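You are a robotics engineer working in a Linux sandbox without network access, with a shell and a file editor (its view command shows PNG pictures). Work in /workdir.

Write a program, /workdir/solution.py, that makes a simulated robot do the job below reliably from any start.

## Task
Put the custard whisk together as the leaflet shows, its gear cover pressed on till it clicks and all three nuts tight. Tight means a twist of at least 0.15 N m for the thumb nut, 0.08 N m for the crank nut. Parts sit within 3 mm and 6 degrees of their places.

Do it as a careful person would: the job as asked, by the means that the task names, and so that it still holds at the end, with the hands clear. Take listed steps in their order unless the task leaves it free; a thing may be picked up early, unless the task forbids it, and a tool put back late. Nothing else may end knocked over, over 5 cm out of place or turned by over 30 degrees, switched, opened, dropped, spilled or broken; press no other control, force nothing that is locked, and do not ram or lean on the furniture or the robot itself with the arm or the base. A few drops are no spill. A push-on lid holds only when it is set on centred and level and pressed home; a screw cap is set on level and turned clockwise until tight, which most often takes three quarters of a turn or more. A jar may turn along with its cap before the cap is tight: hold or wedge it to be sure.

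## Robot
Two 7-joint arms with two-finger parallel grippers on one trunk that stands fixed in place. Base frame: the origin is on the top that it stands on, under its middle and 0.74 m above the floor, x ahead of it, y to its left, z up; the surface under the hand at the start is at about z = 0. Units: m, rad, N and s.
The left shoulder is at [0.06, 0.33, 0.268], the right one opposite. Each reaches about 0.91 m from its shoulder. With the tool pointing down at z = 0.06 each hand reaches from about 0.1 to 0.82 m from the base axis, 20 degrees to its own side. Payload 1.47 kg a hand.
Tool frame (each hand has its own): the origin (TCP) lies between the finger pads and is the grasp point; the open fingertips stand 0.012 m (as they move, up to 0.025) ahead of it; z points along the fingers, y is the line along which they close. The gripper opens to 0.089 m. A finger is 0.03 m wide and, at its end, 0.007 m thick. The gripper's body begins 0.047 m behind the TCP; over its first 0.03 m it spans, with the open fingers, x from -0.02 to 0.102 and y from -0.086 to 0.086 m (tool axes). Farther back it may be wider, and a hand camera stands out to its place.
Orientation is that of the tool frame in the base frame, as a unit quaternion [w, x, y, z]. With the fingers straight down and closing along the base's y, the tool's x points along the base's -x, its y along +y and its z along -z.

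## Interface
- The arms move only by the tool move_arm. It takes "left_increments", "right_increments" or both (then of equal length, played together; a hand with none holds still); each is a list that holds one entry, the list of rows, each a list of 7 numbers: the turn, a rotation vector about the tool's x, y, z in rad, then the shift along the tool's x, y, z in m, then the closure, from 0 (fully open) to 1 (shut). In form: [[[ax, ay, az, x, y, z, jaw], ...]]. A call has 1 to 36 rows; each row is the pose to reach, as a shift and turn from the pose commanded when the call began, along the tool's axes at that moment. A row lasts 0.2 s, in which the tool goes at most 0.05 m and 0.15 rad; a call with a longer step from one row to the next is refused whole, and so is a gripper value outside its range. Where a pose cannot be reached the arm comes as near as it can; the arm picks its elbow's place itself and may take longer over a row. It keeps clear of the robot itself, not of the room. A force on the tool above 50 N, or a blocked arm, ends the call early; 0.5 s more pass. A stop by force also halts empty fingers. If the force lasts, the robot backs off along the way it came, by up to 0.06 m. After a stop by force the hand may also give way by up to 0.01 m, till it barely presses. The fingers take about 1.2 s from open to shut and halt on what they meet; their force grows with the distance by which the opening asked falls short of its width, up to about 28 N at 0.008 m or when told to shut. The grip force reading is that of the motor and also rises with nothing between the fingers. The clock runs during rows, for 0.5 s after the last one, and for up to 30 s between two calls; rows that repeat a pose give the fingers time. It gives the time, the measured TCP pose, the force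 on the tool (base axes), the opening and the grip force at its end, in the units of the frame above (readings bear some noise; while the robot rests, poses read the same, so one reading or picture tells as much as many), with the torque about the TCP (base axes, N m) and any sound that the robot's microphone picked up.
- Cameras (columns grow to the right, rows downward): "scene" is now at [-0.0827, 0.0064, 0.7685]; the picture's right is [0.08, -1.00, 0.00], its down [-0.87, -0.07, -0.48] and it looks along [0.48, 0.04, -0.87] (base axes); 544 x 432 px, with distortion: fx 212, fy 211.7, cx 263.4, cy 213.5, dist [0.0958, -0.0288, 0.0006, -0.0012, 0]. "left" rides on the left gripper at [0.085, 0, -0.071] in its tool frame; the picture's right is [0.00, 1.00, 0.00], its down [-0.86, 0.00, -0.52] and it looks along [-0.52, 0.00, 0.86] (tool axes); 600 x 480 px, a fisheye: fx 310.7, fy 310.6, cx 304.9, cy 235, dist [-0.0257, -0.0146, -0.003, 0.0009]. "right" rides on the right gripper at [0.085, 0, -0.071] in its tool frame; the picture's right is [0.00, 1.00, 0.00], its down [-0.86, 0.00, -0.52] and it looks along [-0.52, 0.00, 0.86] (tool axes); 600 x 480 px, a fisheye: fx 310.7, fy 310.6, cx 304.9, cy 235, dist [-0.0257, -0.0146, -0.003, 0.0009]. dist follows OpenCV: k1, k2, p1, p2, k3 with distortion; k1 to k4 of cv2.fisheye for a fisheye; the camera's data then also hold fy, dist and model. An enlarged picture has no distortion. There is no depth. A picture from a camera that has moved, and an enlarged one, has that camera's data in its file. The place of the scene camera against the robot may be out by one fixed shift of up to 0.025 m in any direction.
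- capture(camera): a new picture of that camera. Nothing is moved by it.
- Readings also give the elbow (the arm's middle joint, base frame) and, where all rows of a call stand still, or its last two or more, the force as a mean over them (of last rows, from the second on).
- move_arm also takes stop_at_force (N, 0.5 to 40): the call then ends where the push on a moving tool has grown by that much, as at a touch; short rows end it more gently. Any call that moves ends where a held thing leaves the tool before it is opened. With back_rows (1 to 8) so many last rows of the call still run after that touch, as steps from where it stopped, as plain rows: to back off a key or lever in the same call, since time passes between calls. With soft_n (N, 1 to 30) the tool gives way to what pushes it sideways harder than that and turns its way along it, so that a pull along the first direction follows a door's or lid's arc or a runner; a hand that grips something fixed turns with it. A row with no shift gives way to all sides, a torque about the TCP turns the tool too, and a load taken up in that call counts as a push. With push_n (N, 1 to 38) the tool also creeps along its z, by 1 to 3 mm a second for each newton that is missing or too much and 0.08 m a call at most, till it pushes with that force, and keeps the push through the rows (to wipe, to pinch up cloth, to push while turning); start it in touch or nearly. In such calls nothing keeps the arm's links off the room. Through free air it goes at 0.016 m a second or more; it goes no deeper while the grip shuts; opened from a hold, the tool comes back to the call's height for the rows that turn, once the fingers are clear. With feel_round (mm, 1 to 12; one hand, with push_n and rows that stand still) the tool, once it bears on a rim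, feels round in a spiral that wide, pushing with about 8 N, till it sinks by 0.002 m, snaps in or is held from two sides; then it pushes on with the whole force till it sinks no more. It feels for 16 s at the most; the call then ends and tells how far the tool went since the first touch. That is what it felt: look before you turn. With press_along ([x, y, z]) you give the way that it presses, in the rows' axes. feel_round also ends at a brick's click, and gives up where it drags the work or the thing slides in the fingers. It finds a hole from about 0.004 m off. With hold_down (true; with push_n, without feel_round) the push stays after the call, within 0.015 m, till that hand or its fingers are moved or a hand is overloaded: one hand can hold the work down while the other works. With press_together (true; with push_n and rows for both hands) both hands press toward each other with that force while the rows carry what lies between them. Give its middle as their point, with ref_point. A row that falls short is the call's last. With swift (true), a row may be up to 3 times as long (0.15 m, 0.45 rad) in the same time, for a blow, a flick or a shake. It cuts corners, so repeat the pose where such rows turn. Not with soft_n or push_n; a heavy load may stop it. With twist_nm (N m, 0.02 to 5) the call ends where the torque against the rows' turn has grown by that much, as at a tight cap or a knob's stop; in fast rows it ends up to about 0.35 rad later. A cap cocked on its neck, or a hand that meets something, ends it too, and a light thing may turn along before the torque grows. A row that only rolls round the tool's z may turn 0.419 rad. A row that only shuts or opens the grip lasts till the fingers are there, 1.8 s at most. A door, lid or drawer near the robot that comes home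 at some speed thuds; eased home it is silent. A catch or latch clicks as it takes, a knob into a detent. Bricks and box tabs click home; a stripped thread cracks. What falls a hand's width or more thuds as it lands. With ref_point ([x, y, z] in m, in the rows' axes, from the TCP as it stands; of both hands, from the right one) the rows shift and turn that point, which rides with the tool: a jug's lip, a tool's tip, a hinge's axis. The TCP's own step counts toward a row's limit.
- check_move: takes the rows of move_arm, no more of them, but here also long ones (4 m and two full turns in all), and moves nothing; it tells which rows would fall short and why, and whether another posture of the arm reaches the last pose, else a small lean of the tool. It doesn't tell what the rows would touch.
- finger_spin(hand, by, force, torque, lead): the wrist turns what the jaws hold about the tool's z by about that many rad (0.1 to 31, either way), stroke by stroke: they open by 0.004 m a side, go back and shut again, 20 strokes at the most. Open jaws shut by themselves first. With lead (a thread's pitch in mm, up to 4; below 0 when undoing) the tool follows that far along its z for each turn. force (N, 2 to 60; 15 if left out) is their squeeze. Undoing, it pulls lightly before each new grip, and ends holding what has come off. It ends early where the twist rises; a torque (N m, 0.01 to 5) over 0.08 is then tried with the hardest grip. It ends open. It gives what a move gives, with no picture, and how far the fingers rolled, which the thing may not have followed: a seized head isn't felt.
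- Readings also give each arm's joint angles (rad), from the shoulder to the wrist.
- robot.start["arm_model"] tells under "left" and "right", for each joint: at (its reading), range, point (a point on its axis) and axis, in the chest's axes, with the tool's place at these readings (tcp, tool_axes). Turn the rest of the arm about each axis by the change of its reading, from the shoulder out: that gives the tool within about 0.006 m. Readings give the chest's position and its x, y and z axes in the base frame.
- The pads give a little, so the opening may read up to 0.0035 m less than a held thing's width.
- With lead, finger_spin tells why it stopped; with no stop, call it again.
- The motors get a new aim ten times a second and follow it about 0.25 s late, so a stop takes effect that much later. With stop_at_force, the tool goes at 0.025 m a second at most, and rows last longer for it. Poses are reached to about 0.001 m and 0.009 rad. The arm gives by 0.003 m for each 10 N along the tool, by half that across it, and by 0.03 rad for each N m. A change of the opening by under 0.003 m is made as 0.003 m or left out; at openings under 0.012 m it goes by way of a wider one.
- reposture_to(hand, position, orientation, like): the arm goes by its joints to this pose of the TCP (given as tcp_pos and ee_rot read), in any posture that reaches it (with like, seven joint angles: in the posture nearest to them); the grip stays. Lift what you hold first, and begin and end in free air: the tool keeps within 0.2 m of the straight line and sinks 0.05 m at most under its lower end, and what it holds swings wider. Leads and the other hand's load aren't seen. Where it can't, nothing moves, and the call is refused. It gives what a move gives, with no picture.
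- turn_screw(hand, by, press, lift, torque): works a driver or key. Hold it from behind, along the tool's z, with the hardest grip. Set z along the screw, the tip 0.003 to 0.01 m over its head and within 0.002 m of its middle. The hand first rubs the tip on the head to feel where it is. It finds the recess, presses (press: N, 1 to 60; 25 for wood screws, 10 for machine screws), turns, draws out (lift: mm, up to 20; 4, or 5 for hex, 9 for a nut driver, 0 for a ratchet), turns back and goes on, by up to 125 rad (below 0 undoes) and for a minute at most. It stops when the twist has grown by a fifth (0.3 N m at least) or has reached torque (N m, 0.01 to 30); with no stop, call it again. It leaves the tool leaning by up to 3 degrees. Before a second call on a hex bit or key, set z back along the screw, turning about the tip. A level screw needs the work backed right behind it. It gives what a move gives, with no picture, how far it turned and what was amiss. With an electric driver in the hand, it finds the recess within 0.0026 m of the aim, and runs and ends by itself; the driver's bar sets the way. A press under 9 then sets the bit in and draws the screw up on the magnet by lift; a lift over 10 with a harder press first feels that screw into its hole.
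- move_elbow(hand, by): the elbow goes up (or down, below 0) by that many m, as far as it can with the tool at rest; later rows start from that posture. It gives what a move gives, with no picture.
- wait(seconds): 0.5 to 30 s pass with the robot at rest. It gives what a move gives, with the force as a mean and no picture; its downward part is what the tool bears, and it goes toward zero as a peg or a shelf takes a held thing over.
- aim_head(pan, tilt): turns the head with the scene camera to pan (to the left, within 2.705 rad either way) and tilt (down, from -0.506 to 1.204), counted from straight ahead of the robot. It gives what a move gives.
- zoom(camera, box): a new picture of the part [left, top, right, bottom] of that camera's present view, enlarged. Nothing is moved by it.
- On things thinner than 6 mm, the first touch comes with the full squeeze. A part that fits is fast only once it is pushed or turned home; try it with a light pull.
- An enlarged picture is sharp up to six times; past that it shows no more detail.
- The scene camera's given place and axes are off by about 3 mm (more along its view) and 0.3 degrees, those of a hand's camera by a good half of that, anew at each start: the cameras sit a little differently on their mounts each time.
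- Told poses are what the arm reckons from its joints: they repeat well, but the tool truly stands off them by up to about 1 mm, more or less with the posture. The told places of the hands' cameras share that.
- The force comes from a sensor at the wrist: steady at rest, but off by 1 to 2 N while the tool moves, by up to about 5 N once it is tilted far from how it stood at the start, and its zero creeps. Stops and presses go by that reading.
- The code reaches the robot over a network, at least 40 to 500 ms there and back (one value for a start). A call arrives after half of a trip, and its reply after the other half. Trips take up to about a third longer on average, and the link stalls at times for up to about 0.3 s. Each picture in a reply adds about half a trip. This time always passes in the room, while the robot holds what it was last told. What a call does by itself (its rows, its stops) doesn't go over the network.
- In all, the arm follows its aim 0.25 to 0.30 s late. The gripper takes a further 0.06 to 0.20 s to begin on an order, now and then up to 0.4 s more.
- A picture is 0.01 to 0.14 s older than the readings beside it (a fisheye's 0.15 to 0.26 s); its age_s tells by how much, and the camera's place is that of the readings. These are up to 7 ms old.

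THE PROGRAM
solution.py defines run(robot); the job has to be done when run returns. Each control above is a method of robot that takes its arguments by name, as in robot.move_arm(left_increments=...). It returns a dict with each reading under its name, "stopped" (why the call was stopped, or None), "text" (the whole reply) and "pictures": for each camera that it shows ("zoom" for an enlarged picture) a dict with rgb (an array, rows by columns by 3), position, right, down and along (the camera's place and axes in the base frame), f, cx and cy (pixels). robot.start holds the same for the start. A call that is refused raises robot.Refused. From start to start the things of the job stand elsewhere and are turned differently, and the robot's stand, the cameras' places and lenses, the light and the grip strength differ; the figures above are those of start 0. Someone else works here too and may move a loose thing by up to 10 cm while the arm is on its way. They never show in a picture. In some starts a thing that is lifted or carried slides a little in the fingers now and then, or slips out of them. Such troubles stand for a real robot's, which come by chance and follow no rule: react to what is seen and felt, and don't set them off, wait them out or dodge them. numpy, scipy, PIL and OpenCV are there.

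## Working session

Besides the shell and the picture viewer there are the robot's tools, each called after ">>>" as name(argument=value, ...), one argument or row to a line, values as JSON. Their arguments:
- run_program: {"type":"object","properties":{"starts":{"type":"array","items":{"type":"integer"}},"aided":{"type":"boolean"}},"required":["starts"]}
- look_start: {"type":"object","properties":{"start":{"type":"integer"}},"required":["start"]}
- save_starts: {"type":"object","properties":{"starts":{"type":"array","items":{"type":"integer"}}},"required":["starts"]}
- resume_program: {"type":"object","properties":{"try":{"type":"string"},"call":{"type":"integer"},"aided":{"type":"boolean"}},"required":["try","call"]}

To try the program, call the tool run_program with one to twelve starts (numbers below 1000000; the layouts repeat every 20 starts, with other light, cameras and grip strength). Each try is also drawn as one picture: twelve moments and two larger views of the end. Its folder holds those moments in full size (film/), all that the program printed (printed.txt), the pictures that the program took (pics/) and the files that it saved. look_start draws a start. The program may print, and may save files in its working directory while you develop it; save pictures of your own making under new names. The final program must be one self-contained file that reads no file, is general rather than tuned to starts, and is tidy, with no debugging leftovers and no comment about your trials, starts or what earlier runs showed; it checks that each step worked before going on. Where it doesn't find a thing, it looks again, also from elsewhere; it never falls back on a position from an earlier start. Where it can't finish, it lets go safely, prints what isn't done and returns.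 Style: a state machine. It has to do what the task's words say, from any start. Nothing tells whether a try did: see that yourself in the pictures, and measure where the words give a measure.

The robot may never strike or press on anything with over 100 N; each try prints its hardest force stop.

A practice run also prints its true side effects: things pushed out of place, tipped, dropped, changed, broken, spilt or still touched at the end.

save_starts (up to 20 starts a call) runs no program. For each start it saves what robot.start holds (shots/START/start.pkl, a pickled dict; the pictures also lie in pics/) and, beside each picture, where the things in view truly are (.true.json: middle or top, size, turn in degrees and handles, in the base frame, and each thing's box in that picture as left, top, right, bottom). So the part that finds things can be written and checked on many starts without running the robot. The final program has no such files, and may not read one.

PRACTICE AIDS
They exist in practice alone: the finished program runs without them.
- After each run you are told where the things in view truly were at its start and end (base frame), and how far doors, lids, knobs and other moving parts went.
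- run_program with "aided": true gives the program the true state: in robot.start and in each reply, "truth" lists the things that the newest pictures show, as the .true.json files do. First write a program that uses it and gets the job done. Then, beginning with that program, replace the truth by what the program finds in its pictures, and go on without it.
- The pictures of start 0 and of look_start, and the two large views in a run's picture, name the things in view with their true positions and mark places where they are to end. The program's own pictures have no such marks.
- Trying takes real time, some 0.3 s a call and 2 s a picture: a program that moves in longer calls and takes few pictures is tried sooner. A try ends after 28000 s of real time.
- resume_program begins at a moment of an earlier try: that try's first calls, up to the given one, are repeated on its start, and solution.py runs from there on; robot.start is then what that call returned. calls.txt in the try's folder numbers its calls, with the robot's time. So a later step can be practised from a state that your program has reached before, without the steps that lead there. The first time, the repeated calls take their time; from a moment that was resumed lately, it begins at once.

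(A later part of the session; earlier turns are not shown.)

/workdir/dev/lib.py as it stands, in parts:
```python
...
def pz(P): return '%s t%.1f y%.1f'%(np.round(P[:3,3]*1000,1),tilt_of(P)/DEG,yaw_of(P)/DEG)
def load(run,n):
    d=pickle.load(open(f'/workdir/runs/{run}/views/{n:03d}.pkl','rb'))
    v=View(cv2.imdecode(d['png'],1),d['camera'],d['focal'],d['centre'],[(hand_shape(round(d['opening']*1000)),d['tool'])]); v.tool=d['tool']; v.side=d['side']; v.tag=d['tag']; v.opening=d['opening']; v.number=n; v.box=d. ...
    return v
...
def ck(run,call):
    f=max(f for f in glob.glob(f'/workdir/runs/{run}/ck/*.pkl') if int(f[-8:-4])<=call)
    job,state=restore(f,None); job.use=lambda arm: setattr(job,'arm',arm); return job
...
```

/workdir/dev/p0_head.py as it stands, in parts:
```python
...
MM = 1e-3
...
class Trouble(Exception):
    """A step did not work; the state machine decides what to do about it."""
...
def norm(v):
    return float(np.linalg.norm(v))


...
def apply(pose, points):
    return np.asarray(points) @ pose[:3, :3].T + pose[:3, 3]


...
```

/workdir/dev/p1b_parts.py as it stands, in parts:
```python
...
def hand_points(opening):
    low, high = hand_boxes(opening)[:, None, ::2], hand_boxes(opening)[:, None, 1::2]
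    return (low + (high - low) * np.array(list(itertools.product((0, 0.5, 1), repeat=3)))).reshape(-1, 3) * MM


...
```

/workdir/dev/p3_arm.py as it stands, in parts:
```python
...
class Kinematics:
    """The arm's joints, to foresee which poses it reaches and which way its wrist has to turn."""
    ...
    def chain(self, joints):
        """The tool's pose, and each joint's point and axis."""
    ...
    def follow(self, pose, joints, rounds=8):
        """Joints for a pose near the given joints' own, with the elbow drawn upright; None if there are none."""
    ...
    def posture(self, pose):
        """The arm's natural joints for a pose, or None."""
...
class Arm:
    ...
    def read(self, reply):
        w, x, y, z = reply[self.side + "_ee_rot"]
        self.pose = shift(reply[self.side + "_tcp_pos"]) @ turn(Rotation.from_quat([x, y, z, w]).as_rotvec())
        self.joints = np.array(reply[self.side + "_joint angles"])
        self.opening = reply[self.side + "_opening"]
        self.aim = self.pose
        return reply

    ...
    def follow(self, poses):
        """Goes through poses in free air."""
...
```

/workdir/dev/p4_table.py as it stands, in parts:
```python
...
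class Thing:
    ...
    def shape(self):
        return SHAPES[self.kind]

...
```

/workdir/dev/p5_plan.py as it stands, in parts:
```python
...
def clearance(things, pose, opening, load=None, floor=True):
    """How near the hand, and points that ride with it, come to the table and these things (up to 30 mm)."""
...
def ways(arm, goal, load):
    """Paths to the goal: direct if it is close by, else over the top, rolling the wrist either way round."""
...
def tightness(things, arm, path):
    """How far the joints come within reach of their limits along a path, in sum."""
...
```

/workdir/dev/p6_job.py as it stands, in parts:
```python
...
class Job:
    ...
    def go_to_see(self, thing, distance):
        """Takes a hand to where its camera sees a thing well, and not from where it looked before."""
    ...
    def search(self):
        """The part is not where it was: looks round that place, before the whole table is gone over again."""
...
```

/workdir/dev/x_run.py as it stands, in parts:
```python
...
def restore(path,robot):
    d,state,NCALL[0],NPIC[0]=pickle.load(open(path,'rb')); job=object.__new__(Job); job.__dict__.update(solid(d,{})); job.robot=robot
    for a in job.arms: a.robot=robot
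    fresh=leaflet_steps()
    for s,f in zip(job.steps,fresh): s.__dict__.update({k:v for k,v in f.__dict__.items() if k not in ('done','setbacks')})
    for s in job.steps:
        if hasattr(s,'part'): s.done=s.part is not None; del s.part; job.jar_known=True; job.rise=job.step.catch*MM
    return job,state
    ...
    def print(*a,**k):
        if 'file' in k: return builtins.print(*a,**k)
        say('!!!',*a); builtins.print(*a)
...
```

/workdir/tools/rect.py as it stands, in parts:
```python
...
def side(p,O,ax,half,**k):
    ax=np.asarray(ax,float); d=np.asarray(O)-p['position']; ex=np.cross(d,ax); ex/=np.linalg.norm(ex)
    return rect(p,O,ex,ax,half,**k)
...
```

```bash
cd /workdir; cat > /tmp/an2.py <<'E'
import re,collections
exec(open('/workdir/dev/lib.py').read())
out,st=pickle.load(open('runs/014_start3/checks.pkl','rb'))
K={s:Kinematics(st,s) for s in ('left','right')}
rec=[]
for o in out:
    k=K[o['side']]; ko=K['left' if o['side']=='right' else 'right']
    m=re.search(r'\(row (\d+): ([^;]*);',o['text']); first=int(m.group(1))-1 if m else 99; why=m.group(2) if m else 'ok'
    q=o['joints']; Po=ko.chain(o['other'])
    for i,P in enumerate(o['rows']):
        if i>first: break
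        q2=k.follow(P,q,12)
        if q2 is None:
            rec.append(dict(side=o['side'],why=why if i==first else 'ok',P=P,q=None)); 
            if i<first: continue
            break
        q=q2
        rec.append(dict(side=o['side'],why=why if i==first else 'ok',P=P,q=q,pts=k.chain(q)[1],opts=Po[1],otool=Po[0],sh=k.shoulder))
pickle.dump(rec,open('/tmp/rec.pkl','wb'))
print(collections.Counter((r['why'],r['q'] is None) for r in rec))
for w in sorted({r['why'] for r in rec}):
    R=[r for r in rec if r['why']==w and r['q'] is not None]
    if not R: continue
    q=np.array([r['q'] for r in R]); d=np.array([norm(r['pts'][5]-r['sh']) for r in R])
    print(w,len(R),'q2',np.percentile(q[:,1],[0,1,50,99,100]),'q4',np.percentile(q[:,3],[0,1,50,99,100]),'q6',np.percentile(q[:,5],[0,50,100]),'wrist dist',np.round(np.percentile(d,[0,1,50,99,100]),3))
for w in ("the arm would meet the robot's body",'the arm would meet the other arm'):
    print(w)
    for r in rec:
        if r['why']==w and r['q'] is not None:
            sg=np.array([1,1 if r['side']=='left' else -1,1])
            print(r['side'][0],'tcp',(r['P'][:3,3]*sg*1000).round(),'z',(r['P'][:3,2]*sg).round(1),'x',(r['P'][:3,0]*sg).round(1),'wrist',(r['pts'][5]*sg*1000).round(),'elbow',(r['pts'][3]*sg*1000).round())
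E
python3 /tmp/an2.py | cut -c1-200; sed -n '/^SHAPES/,/^}/p' dev/p1b_parts.py | head -40; grep -n "arm base\|\"mast\"" dev/p1b_parts.py
```

```text
Counter({('ok', False): 17275, ("the arm would meet the robot's body", False): 76, ('the arm would meet the other arm', False): 49, ('the arm is stretched', True): 47, ('joint 2, 4 at its end (1 is at
joint 2, 4 at its end (1 is at the shoulder) 20 q2 [-2.15 -2.14 -1.58 -1.06 -1.01] q4 [3.14 3.15 3.3  3.36 3.36] q6 [0.38 0.96 1.75] wrist dist [0.08 0.08 0.09 0.14 0.14]
joint 4 at its end (1 is at the shoulder) 5 q2 [-1.97 -1.95 -1.35 -0.94 -0.93] q4 [3.16 3.16 3.3  3.32 3.32] q6 [-0.06  1.07  1.66] wrist dist [0.09 0.09 0.09 0.13 0.13]
ok 17275 q2 [-2.54 -1.37 -0.38  0.84  1.4 ] q4 [0.38 1.07 2.46 3.12 3.36] q6 [-1.69  1.16  2.47] wrist dist [0.08 0.14 0.34 0.61 0.65]
the arm is stretched 6 q2 [1.07 1.07 1.2  1.26 1.26] q4 [0.3  0.3  0.42 0.49 0.49] q6 [1.97 2.16 2.27] wrist dist [0.65 0.65 0.65 0.65 0.65]
the arm would meet the other arm 49 q2 [-0.09 -0.06  0.36  1.2   1.29] q4 [0.4  0.52 1.78 2.37 2.44] q6 [0.46 1.23 2.37] wrist dist [0.34 0.36 0.5  0.65 0.65]
the arm would meet the robot's body 76 q2 [-2.14 -2.13 -1.34  0.6   0.63] q4 [1.65 1.65 2.93 3.3  3.34] q6 [-1.08  1.6   2.08] wrist dist [0.09 0.1  0.2  0.53 0.53]
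the arm would meet the robot's body
l tcp [202. 305. 208.] z [ 0.1 -0.2 -1. ] x [ 0.5  0.8 -0.1] wrist [ 97. 351. 439.] elbow [-230.  297.  325.]
l tcp [ 89. 186. 157.] z [-0.4 -0.2 -0.9] x [ 0.8  0.3 -0.4] wrist [131. 271. 397.] elbow [-150.  482.  416.]
l tcp [192. 399. 103.] z [ 0.1 -0.1 -1. ] x [ 0.6 -0.8  0.2] wrist [114. 386. 348.] elbow [-164.  175.  388.]
l tcp [ 118. -106.  175.] z [ 0.6 -0.5 -0.7] x [-0.7  0.3 -0.7] wrist [ 42.  50. 367.] elbow [ 57. 339. 566.]
l tcp [108. 125.  63.] z [-0.3 -0.4 -0.9] x [-0.5 -0.7  0.5] wrist [119. 242. 293.] elbow [-22. 473. 516.]
l tcp [152. 377. 235.] z [-0.5  0.3 -0.8] x [ 0.8 -0.3 -0.5] wrist [204. 314. 480.] elbow [-143.  367.  483.]
l tcp [192. 325. 165.] z [-0. -0. -1.] x [ 0.3  1.  -0. ] wrist [116. 328. 411.] elbow [-228.  341.  343.]
l tcp [  41. -183.  108.] z [ 0.8  0.2 -0.6] x [-0.6 -0.1 -0.8] wrist [-117. -165.  311.] elbow [-10. 127. 474.]
l tcp [ 146. -245.   63.] z [-0. -0. -1.] x [ 0.9  0.4 -0. ] wrist [ 135. -170.  309.] elbow [ 90. 130. 486.]
l tcp [168. 252. 168.] z [-0. -0. -1.] x [-1.   0.1  0. ] wrist [109. 300. 415.] elbow [-161.  513.  347.]
l tcp [174.  49.  68.] z [ 0.8 -0.3 -0.5] x [-0.6 -0.3 -0.7] wrist [ 22. 138. 257.] elbow [ 53. 303. 565.]
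l tcp [155. 260. 148.] z [-0. -0. -1.] x [ 1.  -0.2 -0. ] wrist [ 93. 303. 395.] elbow [-186.  495.  300.]
l tcp [ 174. -120.  276.] z [ 0.8 -0.5 -0.3] x [ 0.3 -0.2  0.9] wrist [ 31.  53. 402.] elbow [ 57. 364. 564.]
l tcp [ 69. -21. 221.] z [ 0.5  0.8 -0.4] x [0.3 0.3 0.9] wrist [ -51. -168.  396.] elbow [ 22. 157. 507.]
l tcp [178. 333. 133.] z [-0. -0. -1.] x [-0.7  0.7 -0. ] wrist [102. 330. 380.] elbow [-237.  317.  289.]
l tcp [239. 131. 141.] z [-0.  -0.8 -0.5] x [ 0.3 -0.5  0.8] wrist [180. 314. 314.] elbow [-102.  374.  514.]
l tcp [122. 303. 248.] z [-0.2  0.3 -0.9] x [ 0.8 -0.5 -0.4] wrist [123. 275. 504.] elbow [-143.  487.  419.]
l tcp [148. 275. 135.] z [ 0.3  0.4 -0.8] x [-0.9  0.3 -0.2] wrist [ 69. 233. 377.] elbow [ 34. 578. 431.]
l tcp [192. 377. 138.] z [-0.1  0.  -1. ] x [-0.4  0.9  0.1] wrist [148. 354. 392.] elbow [-190.  264.  415.]
l tcp [  52. -233.  164.] z [-0.8 -0.5 -0.4] x [-0.3 -0.3  0.9] wrist [196. -76. 310.] elbow [111. 188. 525.]
l tcp [126. 381. 256.] z [-0. -0. -1.] x [ 0.9  0.3 -0. ] wrist [ 51. 372. 503.] elbow [-235.  321.  306.]
l tcp [229. 196. 159.] z [ 0.1 -0.4 -0.9] x [ 0.5 -0.8  0.4] wrist [123. 311. 364.] elbow [-200.  450.  351.]
l tcp [33. 29. 99.] z [ 0.1  0.2 -1. ] x [-0.4 -0.9 -0.2] wrist [ 27.  64. 354.] elbow [ 59. 342. 566.]
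l tcp [213. 293. 233.] z [ 0.3  0.3 -0.9] x [-0.3 -0.9 -0.4] wrist [ 93. 275. 460.] elbow [-107.  551.  377.]
l tcp [212. 318. 197.] z [ 0.2 -0.6 -0.8] x [ 0.5 -0.6  0.6] wrist [100. 410. 411.] elbow [-132.  146.  402.]
l tcp [  49. -217.  161.] z [-0.8 -0.5 -0.3] x [-0.3 -0.2  0.9] wrist [204. -65. 300.] elbow [114. 190. 525.]
l tcp [152. 212.  90.] z [ 0.7  0.6 -0.4] x [-0.2 -0.3 -0.9] wrist [ -2.  86. 256.] elbow [ 43. 261. 557.]
l tcp [183. 303. 107.] z [-0.3 -0.8 -0.5] x [ 0.3  0.4 -0.9] wrist [235. 475. 293.] elbow [ 63. 335. 566.]
l tcp [ 157. -123.   94.] z [ 0.8 -0.1 -0.6] x [-0.5 -0.5 -0.7] wrist [ -6. -56. 282.] elbow [ 38. 189. 529.]
r tcp [174. 307. 146.] z [-0. -0. -1.] x [ 0.6  0.8 -0. ] wrist [100. 321. 393.] elbow [-232.  384.  294.]
r tcp [  89. -231.  159.] z [-0.8 -0.3 -0.5] x [ 0.5  0.1 -0.9] wrist [ 243. -105.  323.] elbow [130. 170. 509.]
r tcp [167. 359. 214.] z [-0.  -0.1 -1. ] x [ 0.4  0.9 -0.1] wrist [101. 368. 463.] elbow [-209.  240.  359.]
r tcp [69. 48. 59.] z [ 0.   0.2 -1. ] x [-0.2 -1.  -0.2] wrist [ 63.  80. 315.] elbow [ 58. 326. 566.]
r tcp [171. 204. 162.] z [ 0.6 -0.1 -0.8] x [ 0.8 -0.1  0.6] wrist [ 36. 301. 359.] elbow [171. 606. 249.]
r tcp [183. 294. 199.] z [ 0.1 -0.  -1. ] x [ 1.  -0.2  0.1] wrist [ 77. 330. 432.] elbow [-220.  432.  275.]
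r tcp [ 179. -228.   69.] z [ 0.1  0.1 -1. ] x [-0.3 -0.9 -0.1] wrist [ 149. -179.  320.] elbow [ 99. 128. 483.]
r tcp [143. 273. 238.] z [-0.1  0.1 -1. ] x [-0.6  0.8  0.2] wrist [103. 278. 493.] elbow [-197.  425.  385.]
r tcp [164. 301. 248.] z [-0.   0.7 -0.7] x [0.2 0.7 0.7] wrist [135. 176. 472.] elbow [-51. 472. 505.]
r tcp [175. 341. 253.] z [-0.2  0.7 -0.7] x [ 0.6 -0.5 -0.7] wrist [174. 202. 471.] elbow [-65. 457. 507.]
r tcp [319. 127. 187.] z [ 0.7 -0.6 -0.4] x [ 0.4 -0.2  0.9] wrist [118. 284. 226.] elbow [ 51. 345. 565.]
r tcp [166. 358. 230.] z [-0.1  0.3 -0.9] x [0.4 0.9 0.2] wrist [116. 299. 476.] elbow [-209.  391.  380.]
r tcp [134. 284. 267.] z [-0. -0. -1.] x [-0.5  0.9 -0. ] wrist [ 61. 306. 514.] elbow [-224.  395.  330.]
r tcp [172. 375. 168.] z [-0.2  0.4 -0.9] x [ 0.4 -0.8 -0.5] wrist [167. 291. 413.] elbow [-158.  419.  451.]
r tcp [173. 316. 125.] z [-0. -0. -1.] x [ 0.3 -0.9  0. ] wrist [ 98. 331. 372.] elbow [-232.  387.  267.]
r tcp [ 66. 214. 141.] z [-0. -0. -1.] x [ 0.7 -0.7  0. ] wrist [ 51. 289. 387.] elbow [ -6. 620. 284.]
r tcp [147. 219. 209.] z [ 0.1 -0.4 -0.9] x [ 0.1  0.9 -0.4] wrist [ 53. 336. 419.] elbow [-230.  370.  214.]
r tcp [175. 376. 243.] z [-0. -0. -1.] x [ 0.4 -0.9  0. ] wrist [ 99. 374. 490.] elbow [-224.  345.  356.]
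r tcp [244. 348. 261.] z [ 0.5  0.6 -0.6] x [ 0.1 -0.8 -0.6] wrist [ 81. 254. 437.] elbow [-73. 566. 391.]
r tcp [124. 285. 265.] z [-0.1  0.  -1. ] x [-0.6  0.8  0.1] wrist [ 84. 300. 520.] elbow [-215.  395.  362.]
r tcp [ 66.  16. 198.] z [ 0.4 -0.6 -0.7] x [ 0.4 -0.5  0.7] wrist [ 30. 217. 357.] elbow [ 66. 547. 472.]
r tcp [184. 289. 165.] z [ 0.2  0.4 -0.9] x [ 0.  -0.9 -0.4] wrist [ 98. 263. 407.] elbow [-95. 556. 384.]
r tcp [117. 263. 245.] z [-0.1  0.  -1. ] x [ 1.  -0.3 -0.1] wrist [ 89. 297. 500.] elbow [-172.  489.  365.]
r tcp [256. 241. 163.] z [ 0.3 -0.3 -0.9] x [ 0.5  0.9 -0.1] wrist [115. 316. 366.] elbow [-224.  397.  325.]
r tcp [211. 357. 218.] z [ 0.4  0.2 -0.9] x [0.9 0.2 0.5] wrist [ 33. 335. 405.] elbow [-201.  422.  158.]
r tcp [198. 304. 213.] z [-0. -0. -1.] x [-0.4 -0.9  0. ] wrist [127. 328. 459.] elbow [-201.  425.  376.]
r tcp [159. 378. 242.] z [-0. -0. -1.] x [ 0.9 -0.5 -0. ] wrist [ 84. 370. 489.] elbow [-229.  322.  338.]
r tcp [152. 265. 259.] z [ 0.  -0.5 -0.8] x [ 0.6 -0.7  0.5] wrist [ 67. 398. 464.] elbow [-236.  328.  300.]
r tcp [206. 383. 171.] z [ 0.1  0.2 -1. ] x [ 0.5 -0.9 -0.2] wrist [101. 334. 402.] elbow [-231.  384.  300.]
r tcp [162. 342. 196.] z [-0.   0.1 -1. ] x [ 0.5 -0.9 -0.1] wrist [ 96. 332. 445.] elbow [-217.  427.  317.]
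r tcp [183. 350. 229.] z [ 0.1  0.1 -1. ] x [0.9 0.4 0.1] wrist [ 79. 340. 465.] elbow [-233.  366.  306.]
r tcp [301. 264. 268.] z [ 0.7 -0.3 -0.7] x [-0.6  0.4 -0.7] wrist [ 79. 330. 384.] elbow [-235.  333.  225.]
r tcp [171. 251. 210.] z [ 0.1 -0.  -1. ] x [-0.3  0.9 -0.1] wrist [ 77. 293. 447.] elbow [-210.  447.  314.]
r tcp [169. 341. 169.] z [-0. -0. -1.] x [ 0.5 -0.9  0. ] wrist [ 94. 347. 415.] elbow [-235.  357.  294.]
r tcp [150. 333. 231.] z [-0.3  0.4 -0.8] x [ 0.7 -0.5 -0.5] wrist [171. 258. 477.] elbow [-125.  447.  469.]
r tcp [171. 360. 261.] z [ 0.1  0.6 -0.8] x [0.5 0.7 0.5] wrist [ 94. 251. 482.] elbow [-162.  478.  400.]
r tcp [167. 396. 140.] z [-0.6  0.5 -0.6] x [ 0.6 -0.2 -0.8] wrist [264. 289. 354.] elbow [-18. 347. 555.]
r tcp [242. 283. 215.] z [ 0.5 -0.2 -0.8] x [ 0.3  1.  -0.1] wrist [ 53. 338. 382.] elbow [-216.  327.  156.]
r tcp [169. 388. 155.] z [ 0.1 -0.4 -0.9] x [ 0.   0.9 -0.4] wrist [ 98. 425. 401.] elbow [-77. 122. 432.]
r tcp [150. -14. 254.] z [ 0.7 -0.  -0.7] x [-0.4 -0.9 -0.3] wrist [  2.  64. 451.] elbow [ 62. 393. 559.]
r tcp [130. 258. 228.] z [-0.  -0.1 -1. ] x [ 0.2 -1.   0.1] wrist [ 79. 331. 471.] elbow [-182.  499.  306.]
r tcp [151.  92. 225.] z [ 0.7  0.2 -0.6] x [-0.2 -0.8 -0.6] wrist [-15.  95. 422.] elbow [ 73. 408. 555.]
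r tcp [178. 342. 259.] z [-0. -0. -1.] x [-0.3 -1.   0. ] wrist [104. 358. 506.] elbow [-212.  408.  360.]
r tcp [180. 152. 171.] z [-0.1 -0.7 -0.7] x [ 0.1 -0.7  0.7] wrist [123. 329. 351.] elbow [-221.  400.  337.]
r tcp [160. -73. 246.] z [ 0.8  0.1 -0.6] x [0.6 0.1 0.8] wrist [-18. -37. 430.] elbow [ 49. 281. 562.]
r tcp [196. 381. 192.] z [-0.1  0.  -1. ] x [-0.3  0.9  0. ] wrist [151. 360. 445.] elbow [-184.  258.  422.]
r tcp [ 58. 188. 105.] z [-0. -0. -1.] x [ 1.  -0.3 -0. ] wrist [ 52. 263. 352.] elbow [ 36. 614. 353.]
the arm would meet the other arm
l tcp [  93. -145.  101.] z [-0.3  0.7 -0.6] x [-0.3  0.6  0.8] wrist [ 165. -268.  316.] elbow [111.  69. 401.]
l tcp [ 133. -108.  157.] z [ 0.6  0.4 -0.6] x [0.6 0.2 0.8] wrist [ -15. -154.  364.] elbow [ 35. 161. 512.]
l tcp [  95. -123.  277.] z [ 0.1  0.5 -0.9] x [-0.1 -0.9 -0.5] wrist [  74. -173.  529.] elbow [ 66. 178. 524.]
l tcp [ 92. -23. 102.] z [ 0.   0.7 -0.7] x [ 0.1 -0.7 -0.7] wrist [  86. -153.  324.] elbow [ 73. 149. 504.]
l tcp [  95. -183.  174.] z [ 0.3 -0.3 -0.9] x [ 0.7 -0.6  0.4] wrist [ 64. -32. 381.] elbow [ 61. 270. 560.]
l tcp [ 201. -103.  224.] z [ 0.3  0.9 -0.4] x [-0.  -0.4 -0.9] wrist [ 110. -284.  384.] elbow [ 82.  66. 403.]
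l tcp [ 143. -239.  248.] z [ 0.1 -0.1 -1. ] x [ 0.7 -0.7  0.2] wrist [ 112. -135.  482.] elbow [ 74. 210. 540.]
l tcp [  88. -167.  234.] z [-0. -0. -1.] x [-0.6 -0.8  0. ] wrist [ 84. -91. 480.] elbow [ 65. 251. 555.]
l tcp [ 119. -190.  125.] z [-0. -0. -1.] x [-0.5 -0.8  0. ] wrist [ 111. -114.  371.] elbow [ 78. 196. 533.]
l tcp [ 140. -231.  206.] z [-0.4  0.2 -0.9] x [ 0.8 -0.4 -0.5] wrist [ 220. -213.  450.] elbow [123. 124. 473.]
l tcp [  58. -164.   67.] z [-0.4  0.6 -0.7] x [-0.6  0.4  0.7] wrist [ 163. -252.  285.] elbow [112.  73. 408.]
l tcp [ 131. -193.  200.] z [-0. -0. -1.] x [-0.3 -0.9  0. ] wrist [ 122. -118.  447.] elbow [ 77. 217. 543.]
l tcp [ 108. -255.  118.] z [-0.1 -0.1 -1. ] x [ 0.9  0.5 -0.2] wrist [ 123. -160.  358.] elbow [ 83. 155. 508.]
l tcp [ 145. -205.  208.] z [-0. -0. -1.] x [-0.1 -1.   0. ] wrist [ 134. -130.  455.] elbow [ 81. 207. 538.]
l tcp [ 158. -247.  194.] z [-0.2  0.4 -0.9] x [-0.7  0.6  0.4] wrist [ 188. -280.  447.] elbow [119.  50. 350.]
r tcp [ 345. -157.  181.] z [ 0.8  0.5 -0.4] x [0.4 0.2 0.9] wrist [ 145. -208.  336.] elbow [ 93. 113. 469.]
r tcp [ 125. -158.  276.] z [ 0.1 -0.1 -1. ] x [-0.9  0.4 -0.2] wrist [ 89. -62. 513.] elbow [ 63. 285. 562.]
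r tcp [ 282. -243.  183.] z [ 0.7 -0.  -0.8] x [-0.7 -0.5 -0.6] wrist [ 142. -159.  383.] elbow [ 89. 163. 513.]
r tcp [243. -58. 217.] z [ 0.5  0.8 -0.4] x [-0.1 -0.4 -0.9] wrist [ 102. -208.  373.] elbow [ 77. 125. 483.]
r tcp [ 128. -275.  232.] z [-0.9 -0.4 -0.3] x [ 0.3  0.1 -0.9] wrist [ 300. -129.  357.] elbow [152. 159. 494.]
r tcp [ 79. -92. 179.] z [ 0.1  0.1 -1. ] x [-0.5 -0.8 -0.2] wrist [ 60. -54. 434.] elbow [ 60. 273. 560.]
r tcp [  72. -108.  151.] z [-0. -0. -1.] x [ 0.1 -1.   0. ] wrist [ 70. -32. 398.] elbow [ 61. 279. 562.]
r tcp [ 132. -139.  189.] z [-0. -0. -1.] x [ 0.9 -0.5 -0. ] wrist [121. -64. 436.] elbow [ 71. 262. 558.]
r tcp [ 152. -239.  180.] z [ 0. -0. -1.] x [0.3 0.9 0. ] wrist [ 140. -165.  427.] elbow [ 86. 170. 518.]
r tcp [ 159. -179.  218.] z [ 0.3  0.2 -0.9] x [0.8 0.4 0.4] wrist [  86. -165.  465.] elbow [ 69. 181. 526.]
r tcp [ 167. -231.  194.] z [-0.4  0.1 -0.9] x [-0.9 -0.4  0.3] wrist [ 238. -192.  439.] elbow [129. 139. 486.]
r tcp [ 144. -187.  214.] z [-0.1  0.1 -1. ] x [ 0.8 -0.6 -0.2] wrist [ 156. -138.  468.] elbow [ 88. 200. 534.]
r tcp [ 121. -159.  224.] z [-0.4  0.  -0.9] x [-0.7 -0.7  0.2] wrist [185. -97. 466.] elbow [ 90. 231. 547.]
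r tcp [ 196. -125.   74.] z [ 0.1  0.9 -0.4] x [ 0.1 -0.5 -0.9] wrist [ 141. -308.  247.] elbow [ 97.  36. 300.]
r tcp [ 134. -149.  190.] z [ 0.1  0.3 -0.9] x [ 0.2 -0.9 -0.3] wrist [ 101. -160.  446.] elbow [ 74. 181. 526.]
r tcp [ 101. -165.  218.] z [-0.7  0.5 -0.5] x [ 0.5 -0.2 -0.9] wrist [ 276. -236.  394.] elbow [154.  92. 420.]
r tcp [ 154. -117.  113.] z [ 0.4  0.2 -0.9] x [-0.7 -0.6 -0.4] wrist [  69. -101.  357.] elbow [ 65. 201. 537.]
r tcp [ 127. -191.  271.] z [ 0.  -0.1 -1. ] x [-0.9  0.3 -0.1] wrist [110. -84. 506.] elbow [ 68. 261. 558.]
r tcp [ 207. -288.  114.] z [-0. -0. -1.] x [ 0.2 -1.   0. ] wrist [ 191. -214.  361.] elbow [114. 113. 465.]
r tcp [  83. -175.   82.] z [-0. -0. -1.] x [-1.  -0.3  0. ] wrist [ 80. -99. 329.] elbow [ 69. 189. 530.]
r tcp [ 169. -166.  259.] z [ 0.   0.6 -0.8] x [ 0.4 -0.8 -0.5] wrist [ 145. -245.  503.] elbow [ 95.  99. 452.]
r tcp [ 136. -187.  165.] z [ 0.1 -0.1 -1. ] x [ 0.9 -0.5  0.1] wrist [109. -91. 404.] elbow [ 73. 227. 547.]
r tcp [ 125. -202.  257.] z [-0. -0. -1.] x [ 0.8  0.6 -0. ] wrist [ 116. -126.  504.] elbow [ 74. 220. 545.]
r tcp [ 174. -201.  269.] z [ 0.5 -0.1 -0.9] x [-0.9  0.1 -0.5] wrist [ 75. -97. 484.] elbow [ 63. 247. 554.]
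r tcp [  75. -221.  184.] z [-0.9 -0.2 -0.4] x [-0.3 -0.2  0.9] wrist [ 264. -118.  326.] elbow [141. 161. 500.]
r tcp [204. -30.  84.] z [ 0.5  0.5 -0.7] x [0.5 0.4 0.7] wrist [  83. -100.  301.] elbow [ 70. 174. 521.]
r tcp [  56. -228.  216.] z [-0.4 -0.6 -0.7] x [ 0.4  0.5 -0.7] wrist [ 85. -41. 391.] elbow [ 64. 267. 559.]
r tcp [ 83. -90. 185.] z [-0.3  0.8 -0.5] x [ 0.3 -0.4 -0.9] wrist [ 164. -252.  369.] elbow [106.  88. 435.]
r tcp [ 102. -166.  244.] z [-0. -0. -1.] x [ 1.  -0.2 -0. ] wrist [ 96. -90. 491.] elbow [ 67. 254. 556.]
r tcp [ 133. -168.   81.] z [ 0.1  0.1 -1. ] x [-0.1 -1.  -0.1] wrist [ 113. -124.  335.] elbow [ 81. 173. 520.]
r tcp [ 135. -117.  199.] z [-0.1  0.8 -0.6] x [ 0.4 -0.5 -0.7] wrist [ 144. -263.  411.] elbow [ 96.  84. 432.]
r tcp [ 109. -149.  166.] z [ 0.1 -0.1 -1. ] x [ 0.8 -0.6  0.2] wrist [ 83. -48. 402.] elbow [ 64. 266. 559.]
r tcp [ 142. -170.  209.] z [ 0.6 -0.6 -0.6] x [ 0.5 -0.3  0.8] wrist [ 62.   5. 381.] elbow [ 58. 305. 565.]
r tcp [ 77.  33. 136.] z [ 0.3  0.8 -0.5] x [0.3 0.4 0.9] wrist [   4. -127.  324.] elbow [ 42. 165. 515.]
SHAPES = {
    "jar": jar_shape(),
    "beater": beater_shape(),
    "bridge": bridge_shape(),
    "thumb nut": nut_shape(12.3, 7.75, 18),
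    "crank nut": nut_shape(11.3, 7.95, 16),
    "small gear": Shape([lathe([(12, 0), (12, 12)]), *teeth(12, 12, 15 * DEG)], [(circle(4.3, 12, 4), EZ)]),
    "large gear": Shape([lathe([(19.5, 0), (19.5, 12)]), lathe([(10, 12), (10, 23)]), HEX_HEAD, *teeth(19.5, 18, 0)]),
    "cover": Shape([block(-59.1, 59.1, -29, 29, 0, 25)], [(circle(10.55, 25), EZ)]),
    "crank": Shape([[hexagon(24.2, 0), hexagon(24.2, 12)], block(10, 62, -6.3, 6.3, 0, 8),
                    lathe([(5.8, 8), (10.4, 16), (10.4, 36), (7, 40)], at=(54, 0))],
                   [(hexagon(14.6, 12), EZ), (hexagon(14.6, 0), -EZ)]),
    "board": Shape([block(-120, 120, -135, 135, 0, 10)], spacing=3),
    "leaflet": leaflet_shape(),
    "wall": Shape([block(0, 50, -900, 900, 0, 600)], spacing=1000),
    "arm base": Shape([lathe([(65, 0), (65, 12)], 16), lathe([(52, 12), (52, 200)], 16),
                       lathe([(62, 200), (62, 300)], 16)], spacing=8),
    "mast": Shape([lathe([(50, 0), (50, 70)], 16), block(-110, 55, -45, 55, 70, 150),
                   lathe([(30, 150), (30, 300)], 12, (-50, 0))], spacing=8),
    "block": Shape([block(-20, 20, -65, 65, 0, 18)], [(circle(4.3, 18, at=(0, y)), EZ) for y in (45, -45)]),
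}
120:    "arm base": Shape([lathe([(65, 0), (65, 12)], 16), lathe([(52, 12), (52, 200)], 16),
122:    "mast": Shape([lathe([(50, 0), (50, 70)], 16), block(-110, 55, -45, 55, 70, 150),
```

```bash
cd /workdir; cat > /tmp/an3.py <<'E'
exec(open('/workdir/dev/lib.py').read())
rec=[r for r in pickle.load(open('/tmp/rec.pkl','rb')) if r['q'] is not None]
def seg(P,a,b):
    t=np.clip((P-a)@(b-a)/((b-a)@(b-a)),0,1); return np.linalg.norm(P-a-t[:,None]*(b-a),axis=1).min()
F=[]
for r in rec:
    p=r['pts']; o=r['opts']
    fore=np.linspace(p[3],p[5],6); wr=np.linspace(p[5],p[6],3); hand=apply(r['P'],hand_points(88))
    sh=r['sh']; osh=o[1]
    obs=dict(mast=(np.array([-0.05,0,0]),np.array([-0.05,0,0.8])),own=(sh*[1,1,0],sh),obase=(osh*[1,1,0],osh),oupper=(osh,o[3]),ofore=(o[3],o[5]))
    F.append([seg(X,*obs[k]) for k in obs for X in (fore,wr,hand)])
F=np.array(F); names=[k+'/'+x for k in obs for x in ('fore','wrist','hand')]
why=np.array([r['why'] for r in rec]); pickle.dump((F,names,why),open('/tmp/F.pkl','wb'))
ok=why=='ok'
for j,n in enumerate(names): print('%14s'%n,'ok',np.round(np.percentile(F[ok,j],[0,0.05,0.2,1,5]),3))
print(names)
q=np.array([r['q'] for r in rec])
for w in ("the arm would meet the robot's body",'the arm would meet the other arm'):
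    print(w); I=np.where(why==w)[0]
    sel=[0,1,2,3,4,5] if 'body' in w else [6,7,8,9,10,11]
    if 'body' in w: I=[i for i in I if q[i,3]<2.85]
    for i in I: print((F[i,sel]*1000).round().astype(int),'q4 %.2f q2 %.2f'%(q[i,3],q[i,1]),end=' | ')
    print()
I=np.where(why=="the arm would meet the robot's body")[0]
print(np.sort(q[I,3]).round(2)); print(np.sort(q[I,1]).round(2))
E
python3 /tmp/an3.py | cut -c1-3500
```

```text
     mast/fore ok [0.02 0.06 0.09 0.14 0.2 ]
    mast/wrist ok [0.06 0.08 0.11 0.15 0.23]
     mast/hand ok [0.   0.01 0.04 0.09 0.16]
      own/fore ok [0.06 0.08 0.09 0.12 0.17]
     own/wrist ok [0.08 0.1  0.11 0.14 0.19]
      own/hand ok [0.03 0.05 0.06 0.09 0.13]
    obase/fore ok [0.1  0.17 0.21 0.27 0.36]
   obase/wrist ok [0.1  0.14 0.17 0.22 0.3 ]
    obase/hand ok [0.04 0.06 0.08 0.11 0.2 ]
   oupper/fore ok [0.1  0.17 0.2  0.26 0.36]
  oupper/wrist ok [0.1  0.15 0.17 0.22 0.3 ]
   oupper/hand ok [0.05 0.07 0.08 0.12 0.21]
    ofore/fore ok [0.22 0.28 0.3  0.36 0.45]
   ofore/wrist ok [0.22 0.27 0.3  0.35 0.44]
    ofore/hand ok [0.14 0.18 0.22 0.27 0.35]
['mast/fore', 'mast/wrist', 'mast/hand', 'own/fore', 'own/wrist', 'own/hand', 'obase/fore', 'obase/wrist', 'obase/hand', 'oupper/fore', 'oupper/wrist', 'oupper/hand', 'ofore/fore', 'ofore/wrist', 'ofore/hand']
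the arm would meet the robot's body
[105  89  18 243 298 281] q4 2.60 q2 -0.21 | [349 404 345 213 187  55] q4 2.75 q2 -0.94 | [ 10 178 118 298 528 442] q4 1.65 q2 0.63 | [158 251 232 298 507 499] q4 1.75 q2 0.57 | [ 96  95  20 249 309 281] q4 2.56 q2 -0.29 | [ 48 143  31 298 469 309] q4 1.66 q2 0.46 | [325 325 261 209 169  54] q4 2.77 q2 -1.22 | [212 258 169 297 431 421] q4 2.10 q2 0.35 | [349 386 345 200 161  66] q4 2.81 q2 -1.62 | [100  72   3 231 282 262] q4 2.66 q2 -0.22 | [219 259 157 295 422 417] q4 2.13 q2 0.35 | [ 99  99  37 209 212  81] q4 2.76 q2 0.06 | [354 509 358 193 196  66] q4 2.84 q2 -0.16 | [ 53  72  33 286 392 361] q4 2.25 q2 0.32 | [233 311 197 298 475 467] q4 1.91 q2 0.45 | [138 116  43 211 254 251] q4 2.75 q2 -0.17 | [169 268 243 298 519 510] q4 1.69 q2 0.59 | [317 317 252 197 171  39] q4 2.82 q2 -1.34 | [255 255 197 220 194  53] q4 2.71 q2 -0.83 | [302 302 263 219 192  62] q4 2.72 q2 -0.82 | [325 325 258 206 172  51] q4 2.78 q2 -1.54 | [360 402 345 193 176  46] q4 2.84 q2 -1.45 | [328 329 254 211 175  62] q4 2.75 q2 -1.43 | [328 317 231 198 164  56] q4 2.82 q2 -1.42 | [345 394 352 191 166  47] q4 2.85 q2 -1.51 | [337 340 295 206 175  50] q4 2.78 q2 -1.01 | [289 289 243 194 164  51] q4 2.84 q2 -1.28 | [ 82  78  14 258 328 273] q4 2.49 q2 -0.39 | [101  98   6 238 278 187] q4 2.63 q2 -0.45 | [379 389 299 203 184  50] q4 2.79 q2 -1.43 | [ 49  49  53 291 408 332] q4 2.19 q2 -0.01 | 
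the arm would meet the other arm
[131 111  40 131 116  64] q4 1.11 q2 0.93 | [214 160  93 213 161 102] q4 1.79 q2 0.44 | [305 197  86 288 196  86] q4 1.42 q2 0.36 | [187 187  85 187 187  89] q4 1.85 q2 0.48 | [318 202  88 318 202  88] q4 2.30 q2 0.03 | [135 124  35 130 124  35] q4 0.92 q2 0.92 | [294 180  48 293 180  48] q4 1.72 q2 0.24 | [320 201  54 320 201  54] q4 1.92 q2 0.09 | [245 152  49 245 152  50] q4 1.98 q2 0.29 | [269 171  52 269 171  56] q4 1.23 q2 0.63 | [130 101  37 130 122  55] q4 1.25 q2 0.90 | [284 175  53 284 175  55] q4 1.86 q2 0.22 | [202 111  58 202 111  58] q4 1.78 q2 0.46 | [283 176  38 283 176  39] q4 1.78 q2 0.26 | [226 138  41 222 138  47] q4 0.40 q2 1.11 | [163 163  81 160 160  82] q4 1.53 q2 0.65 | [364 245 116 311 217 113] q4 1.96 q2 -0.02 | [221 158  69 210 158  71] q4 1.74 q2 0.43 | [167 167  74 149 149  74] q4 1.53 q2 0.59 | [325 227  72 325 227  76] q4 1.66 q2 0.53 | [322 223 111 300 222 109] q4 2.15 q2 0.01 | [326 225 116 317 225 117] q4 2.28 q2 -0.01 | [321 216 122 302 215 123] q4 2.09 q2 0.06 | [243 143  77 215 140  78] q4 1.66 q2 0.40 | [258 155  90 203 144  66] q4 1.62 q2 0.35 | [283 194  53 259 194  54] q4 1.35 q2 0.57 | [293 188  85 254 181  85] q4 1.70 q2 0.29 | [330 225  77 302 220  77] q4 1.85 q2 0.18 | [84 84 51 87 87 68] q4 0.66 q2 1.29 | [249 155  51 208 153  50] q4 1.67 q2 0.35 | [267 171  77 258 171  78] q4 1.01 q2 0.86 | [246 183  82 242 185 102] q4 2.06 q2 0.27 | [346 228  93 294 199  87] q4 1.89 q2 0.06 | [198 153  72 192 153  88] q4 1.42 q2 0.67 | [240 157  78 239 161  88] q4 2.09 q2 0.32 | [264 172  90 173 153  81] q4 0.92 q2 0.73 | [279 173  83 266 173  92] q4 2.04 q2 0.18 | [317 200 113 256 172 105] q4 1.71 q2 0.20 | [318 202  92 269 178  91] q4 1.89 q2 0.11 | [300 205  55 300 207  72] q4 1.81 q2 0.50 | [234 231 113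 234 232 121] q4 2.09 q2 0.38 | [315 210  65 308 210  80] q4 2.26 q2 0.04 | [164 137  69 150 137  69] q4 1.19 q2 0.80 | [329 211  90 281 192  90] q4 1.90 q2 0.08 | [223 156  48 222 161  73] q4 1.97 q2 0.38 | [179 131  69 138 131  63] q4 1.04 q2 0.81 | [313 204 110 303 204 117] q4 2.21 q2 0.04 | [354 249 118 350 249 119] q4 2.44 q2 -0.09 | [218 218 120 216 216 129] q4 1.95 q2 0.41 | 
[1.65 1.66 1.69 1.75 1.91 2.1  2.13 2.19 2.25 2.49 2.56 2.6  2.63 2.66 2.71 2.72 2.75 2.75 2.75 2.76 2.77 2.78 2.78 2.79 2.81 2.82 2.82 2.84 2.84 2.84 2.85 2.85 2.88
 2.91 2.92 2.93 2.93 2.93 2.93 2.94 2.95 2.98 2.99 2.99 3.   3.02 3.04 3.05 3.05 3.08 3.08 3.08 3.09 3.09 3.1  3.1  3.12 3.12 3.14 3.14 3.16 3.17 3.17 3.19 3.21 3.22
 3.22 3.23 3.23 3.24 3.24 3.25 3.25 3.27 3.28 3.34]
[-2.14 -2.13 -1.93 -1.89 -1.81 -1.75 -1.73 -1.69 -1.68 -1.66 -1.66 -1.64 -1.64 -1.63 -1.62 -1.62 -1.62 -1.59 -1.58 -1.56 -1.56 -1.54 -1.51 -1.51 -1.49 -1.48 -1.47 -1.46
 -1.45 -1.44 -1.43 -1.43 -1.42 -1.38 -1.37 -1.36 -1.35 -1.34 -1.33 -1.32 -1.28 -1.28 -1.23 -1.23 -1.22 -1.2  -1.17 -1.17 -1.09 -1.01 -0.99 -0.94 -0.83 -0.82 -0.78 -0.77
 -0.45 -0.45 -0.39 -0.29 -0.23 -0.22 -0.21 -0.17 -0.16 -0.08 -0.01  0.06  0.32  0.35  0.35  0.45  0.46  0.57  0.59  0.63]
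```

```bash
cd /workdir; cat > /tmp/an4.py <<'E'
exec(open('/workdir/dev/lib.py').read())
def dbg(table, arm, goal):
    things = [thing for thing in table.things if thing is not arm.load]
    load = apply(arm.grip, arm.load.shape.skin[::3]) if arm.load else None
    opening = max(arm.opening, arm.asked)
    least = min(15 * MM, *(clearance(things, pose, opening, load) - 2 * MM for pose in (arm.pose, goal)))
    print(arm.side,'from',pz(arm.pose),'to',pz(goal),'least',least,'q',arm.joints,'goal q',arm.kinematics.posture(goal))
    for k,path in enumerate(ways(arm, goal, load)):
        c=[clearance(things, pose, opening, load) for pose in path]; i=int(np.argmin(c))
        who=min(things,key=lambda t:clearance([t],path[i],opening,load,False)).kind
        print('  ',k,len(path),'clear %.1f at %d %s'%(min(c)*1000,i,who),'tight',tightness(things,arm,path))
    raise Trouble('x')
travel=dbg
for run,call in (('013_start39',303),('013_start28',73),('013_start39',81)):
    job=ck(run,call); print(run,job.thing.kind,pz(job.thing.pose))
    try: job.go_to_see(job.thing,0.085 + 0.5 * job.thing.shape.radius)
    except Trouble: pass
E
python3 /tmp/an4.py | awk 'NR<=14 || (NR>=30 && NR<=42) || (NR>=59 && NR<=72)'
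```

```text
013_start39 crank nut [ 413.  -469.2    1.7] t40.0 y-1.0
right from [398.   11.1 205.9] t179.6 y112.3 to [ 417.7 -451.4   98.2] t170.0 y-120.0 least 0.015 q [ 2.58 -0.54 -1.59  2.   -0.58  1.2  -0.17] goal q [-0.26 -0.05  0.    2.51 -0.25  0.75 -1.11]
   0 15 clear 30.0 at 0 arm base tight inf
   1 17 clear 30.0 at 0 arm base tight inf
   2 19 clear 30.0 at 0 arm base tight inf
   3 49 clear 30.0 at 0 arm base tight inf
   4 49 clear 30.0 at 0 arm base tight inf
   5 62 clear 30.0 at 0 arm base tight inf
   6 54 clear 30.0 at 0 arm base tight inf
   7 54 clear 30.0 at 0 arm base tight inf
   8 67 clear 30.0 at 0 arm base tight inf
   9 17 clear 30.0 at 0 arm base tight inf
   10 19 clear 30.0 at 0 arm base tight inf
   11 21 clear 30.0 at 0 arm base tight inf
013_start28 beater [160.  516.6  16. ] t90.3 y95.0
left from [159.8 599.2 133.2] t179.6 y-143.1 to [179.2 567.6 124.6] t170.0 y180.0 least 0.015 q [ 0.2  -1.61 -1.15  2.67 -1.21  1.79 -1.8 ] goal q [-1.01 -0.49  0.01  2.81 -0.18  0.93 -0.89]
   0 15 clear 30.0 at 0 arm base tight inf
   1 15 clear 30.0 at 0 arm base tight inf
   2 17 clear 30.0 at 0 arm base tight inf
   3 15 clear 30.0 at 0 arm base tight inf
   4 15 clear 30.0 at 0 arm base tight inf
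   5 17 clear 30.0 at 0 arm base tight inf
   6 39 clear 30.0 at 0 arm base tight inf
   7 39 clear 30.0 at 0 arm base tight inf
   8 41 clear 30.0 at 0 arm base tight inf
   9 19 clear 30.0 at 0 arm base tight inf
   10 19 clear 30.0 at 0 arm base tight inf
013_start39 beater [226.1 109.3  17.6] t89.8 y-126.5
left from [330.3 600.1 300. ] t164.9 y90.0 to [200.4  46.1 126.6] t170.0 y90.0 least 0.015 q [ 0.55 -0.57 -1.15  1.98 -0.28  1.55 -2.04] goal q [ 1.15 -0.24  0.01  2.58 -0.08  0.96 -0.36]
   0 17 clear 30.0 at 0 arm base tight 0.0
   1 21 clear 30.0 at 0 arm base tight 0.0
   2 23 clear 30.0 at 0 arm base tight 0.0
   3 51 clear 29.8 at 30 arm base tight inf
   4 51 clear 30.0 at 0 arm base tight inf
   5 68 clear 30.0 at 0 arm base tight inf
   6 51 clear 30.0 at 0 arm base tight inf
   7 51 clear 30.0 at 0 arm base tight inf
   8 68 clear 30.0 at 0 arm base tight inf
   9 19 clear 30.0 at 0 arm base tight 0.0
   10 23 clear 30.0 at 0 arm base tight 0.0
   11 25 clear 30.0 at 0 arm base tight 0.0
```

```bash
cd /workdir; cat > /tmp/an5.py <<'E'
exec(open('/workdir/dev/lib.py').read())
for run in ('013_start39','013_start20','013_start21'):
    last={}; s=''
    for f in sorted(glob.glob(f'runs/{run}/ck/*.pkl')):
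        job,state=restore(f,None)
        for a in job.arms:
            if a.side in last and norm(last[a.side]-a.joints)<0.5: continue
            last[a.side]=a.joints; q=a.kinematics.posture(a.pose)
            dz=(a.kinematics.chain(a.joints)[1][3,2]-a.kinematics.chain(q)[1][3,2])*1000 if q is not None else np.nan
            s+='%s%s:%.1f/%.0f '%(f[-7:-4],a.side[0],a.joints[2],dz)
    print(run,s)
E
python3 /tmp/an5.py
```

```text
013_start39 000l:-0.2/-1 000r:-0.4/-5 022l:-1.1/-20 022r:-0.8/-56 024l:-0.0/0 025l:-1.1/-20 032r:0.1/-1 038r:0.2/-0 041l:0.7/-6 041r:-0.9/-77 042l:-1.1/-19 049r:0.3/-3 052r:-0.1/-0 067l:-0.0/-0 067r:-0.9/-228 073l:-0.2/-2 079l:0.3/-1 081l:-1.1/-40 084l:0.5/-3 090l:0.7/0 093l:1.3/-1 095l:1.0/-25 103l:-0.6/-0 110l:-0.6/-0 112l:-0.2/-0 123l:-0.1/-0 129l:-0.0/0 131l:0.0/-0 159l:0.6/-4 164l:0.1/-0 171l:-0.2/-0 178l:-1.6/-54 180l:-0.3/-2 186l:-0.3/-2 189l:0.1/-0 199l:0.1/0 205l:-0.7/-3 205r:-1.1/-63 212r:-0.8/-21 215r:-1.3/-0 219r:-1.5/-3 222r:-1.1/-3 227r:-0.9/-19 233r:-1.0/-44 235r:-1.1/-13 241r:-0.9/-13 244r:-1.1/-11 247r:-1.1/-62 253r:-1.0/-39 256r:-1.6/-20 266r:-1.2/-32 273r:-0.8/-0 276r:-1.6/-43 287r:-1.5/-71 293r:-1.6/-77 295r:-1.6/-39 
013_start20 000l:-0.3/-2 000r:-0.9/-15 022l:-1.0/-10 022r:-0.9/-102 024l:0.1/-1 030l:0.1/-1 032l:0.7/-3 042l:0.0/-0 050l:-0.2/-0 053l:0.0/0 064l:0.1/-0 071l:0.4/-0 073l:0.8/-20 085l:0.1/0 091l:0.1/-0 093l:0.7/-1 121l:0.4/0 126l:-0.6/-16 132l:-0.5/-8 138l:-0.4/0 148l:0.4/-9 155l:0.2/-2 161l:-1.2/-93 161r:-0.2/-1 167r:-0.2/-1 169r:0.3/0 180r:0.1/-0 186r:0.7/-0 188r:0.6/0 201r:-0.4/-6 207r:-0.4/-5 209r:0.4/-0 219r:-0.0/-0 225r:-0.0/0 227r:0.6/-0 239l:0.5/-5 239r:-0.9/-100 246l:0.4/-2 248l:0.2/-1 259l:-1.1/-108 259r:-1.1/-2 265r:-1.0/-17 272r:-0.7/-29 274r:-1.0/-5 280r:-0.9/-4 286r:-0.6/-22 288r:-1.2/-3 294r:-1.1/-6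 297r:-0.0/0 309r:-0.9/-204 
013_start21 000l:0.4/-7 000r:0.8/-1 024l:-1.1/-43 024r:-0.1/-0 026l:0.3/-9 034l:0.6/-10 044l:-0.2/-1 046l:-0.2/-4 054l:0.1/-0 056l:0.6/-7 066l:0.1/-0 068l:0.1/-0 070l:0.1/-0 076l:0.1/0 078l:0.8/-41 108l:0.3/-0 110l:0.2/-0 112l:0.1/0 120l:0.3/-2 123l:0.6/-13 134l:-0.1/-0 141l:0.2/-2 147l:0.4/-0 155l:0.4/-2 157l:1.0/-143 185l:-0.6/-18 192l:-0.8/-13 200l:0.2/-1 208l:0.1/-0 214l:-1.2/-48 214r:1.2/-95 220r:0.9/-35 222r:1.4/-20 234l:0.0/-0 234r:-0.3/-3 240l:0.0/0 241l:0.0/0 252l:0.1/-0 
```

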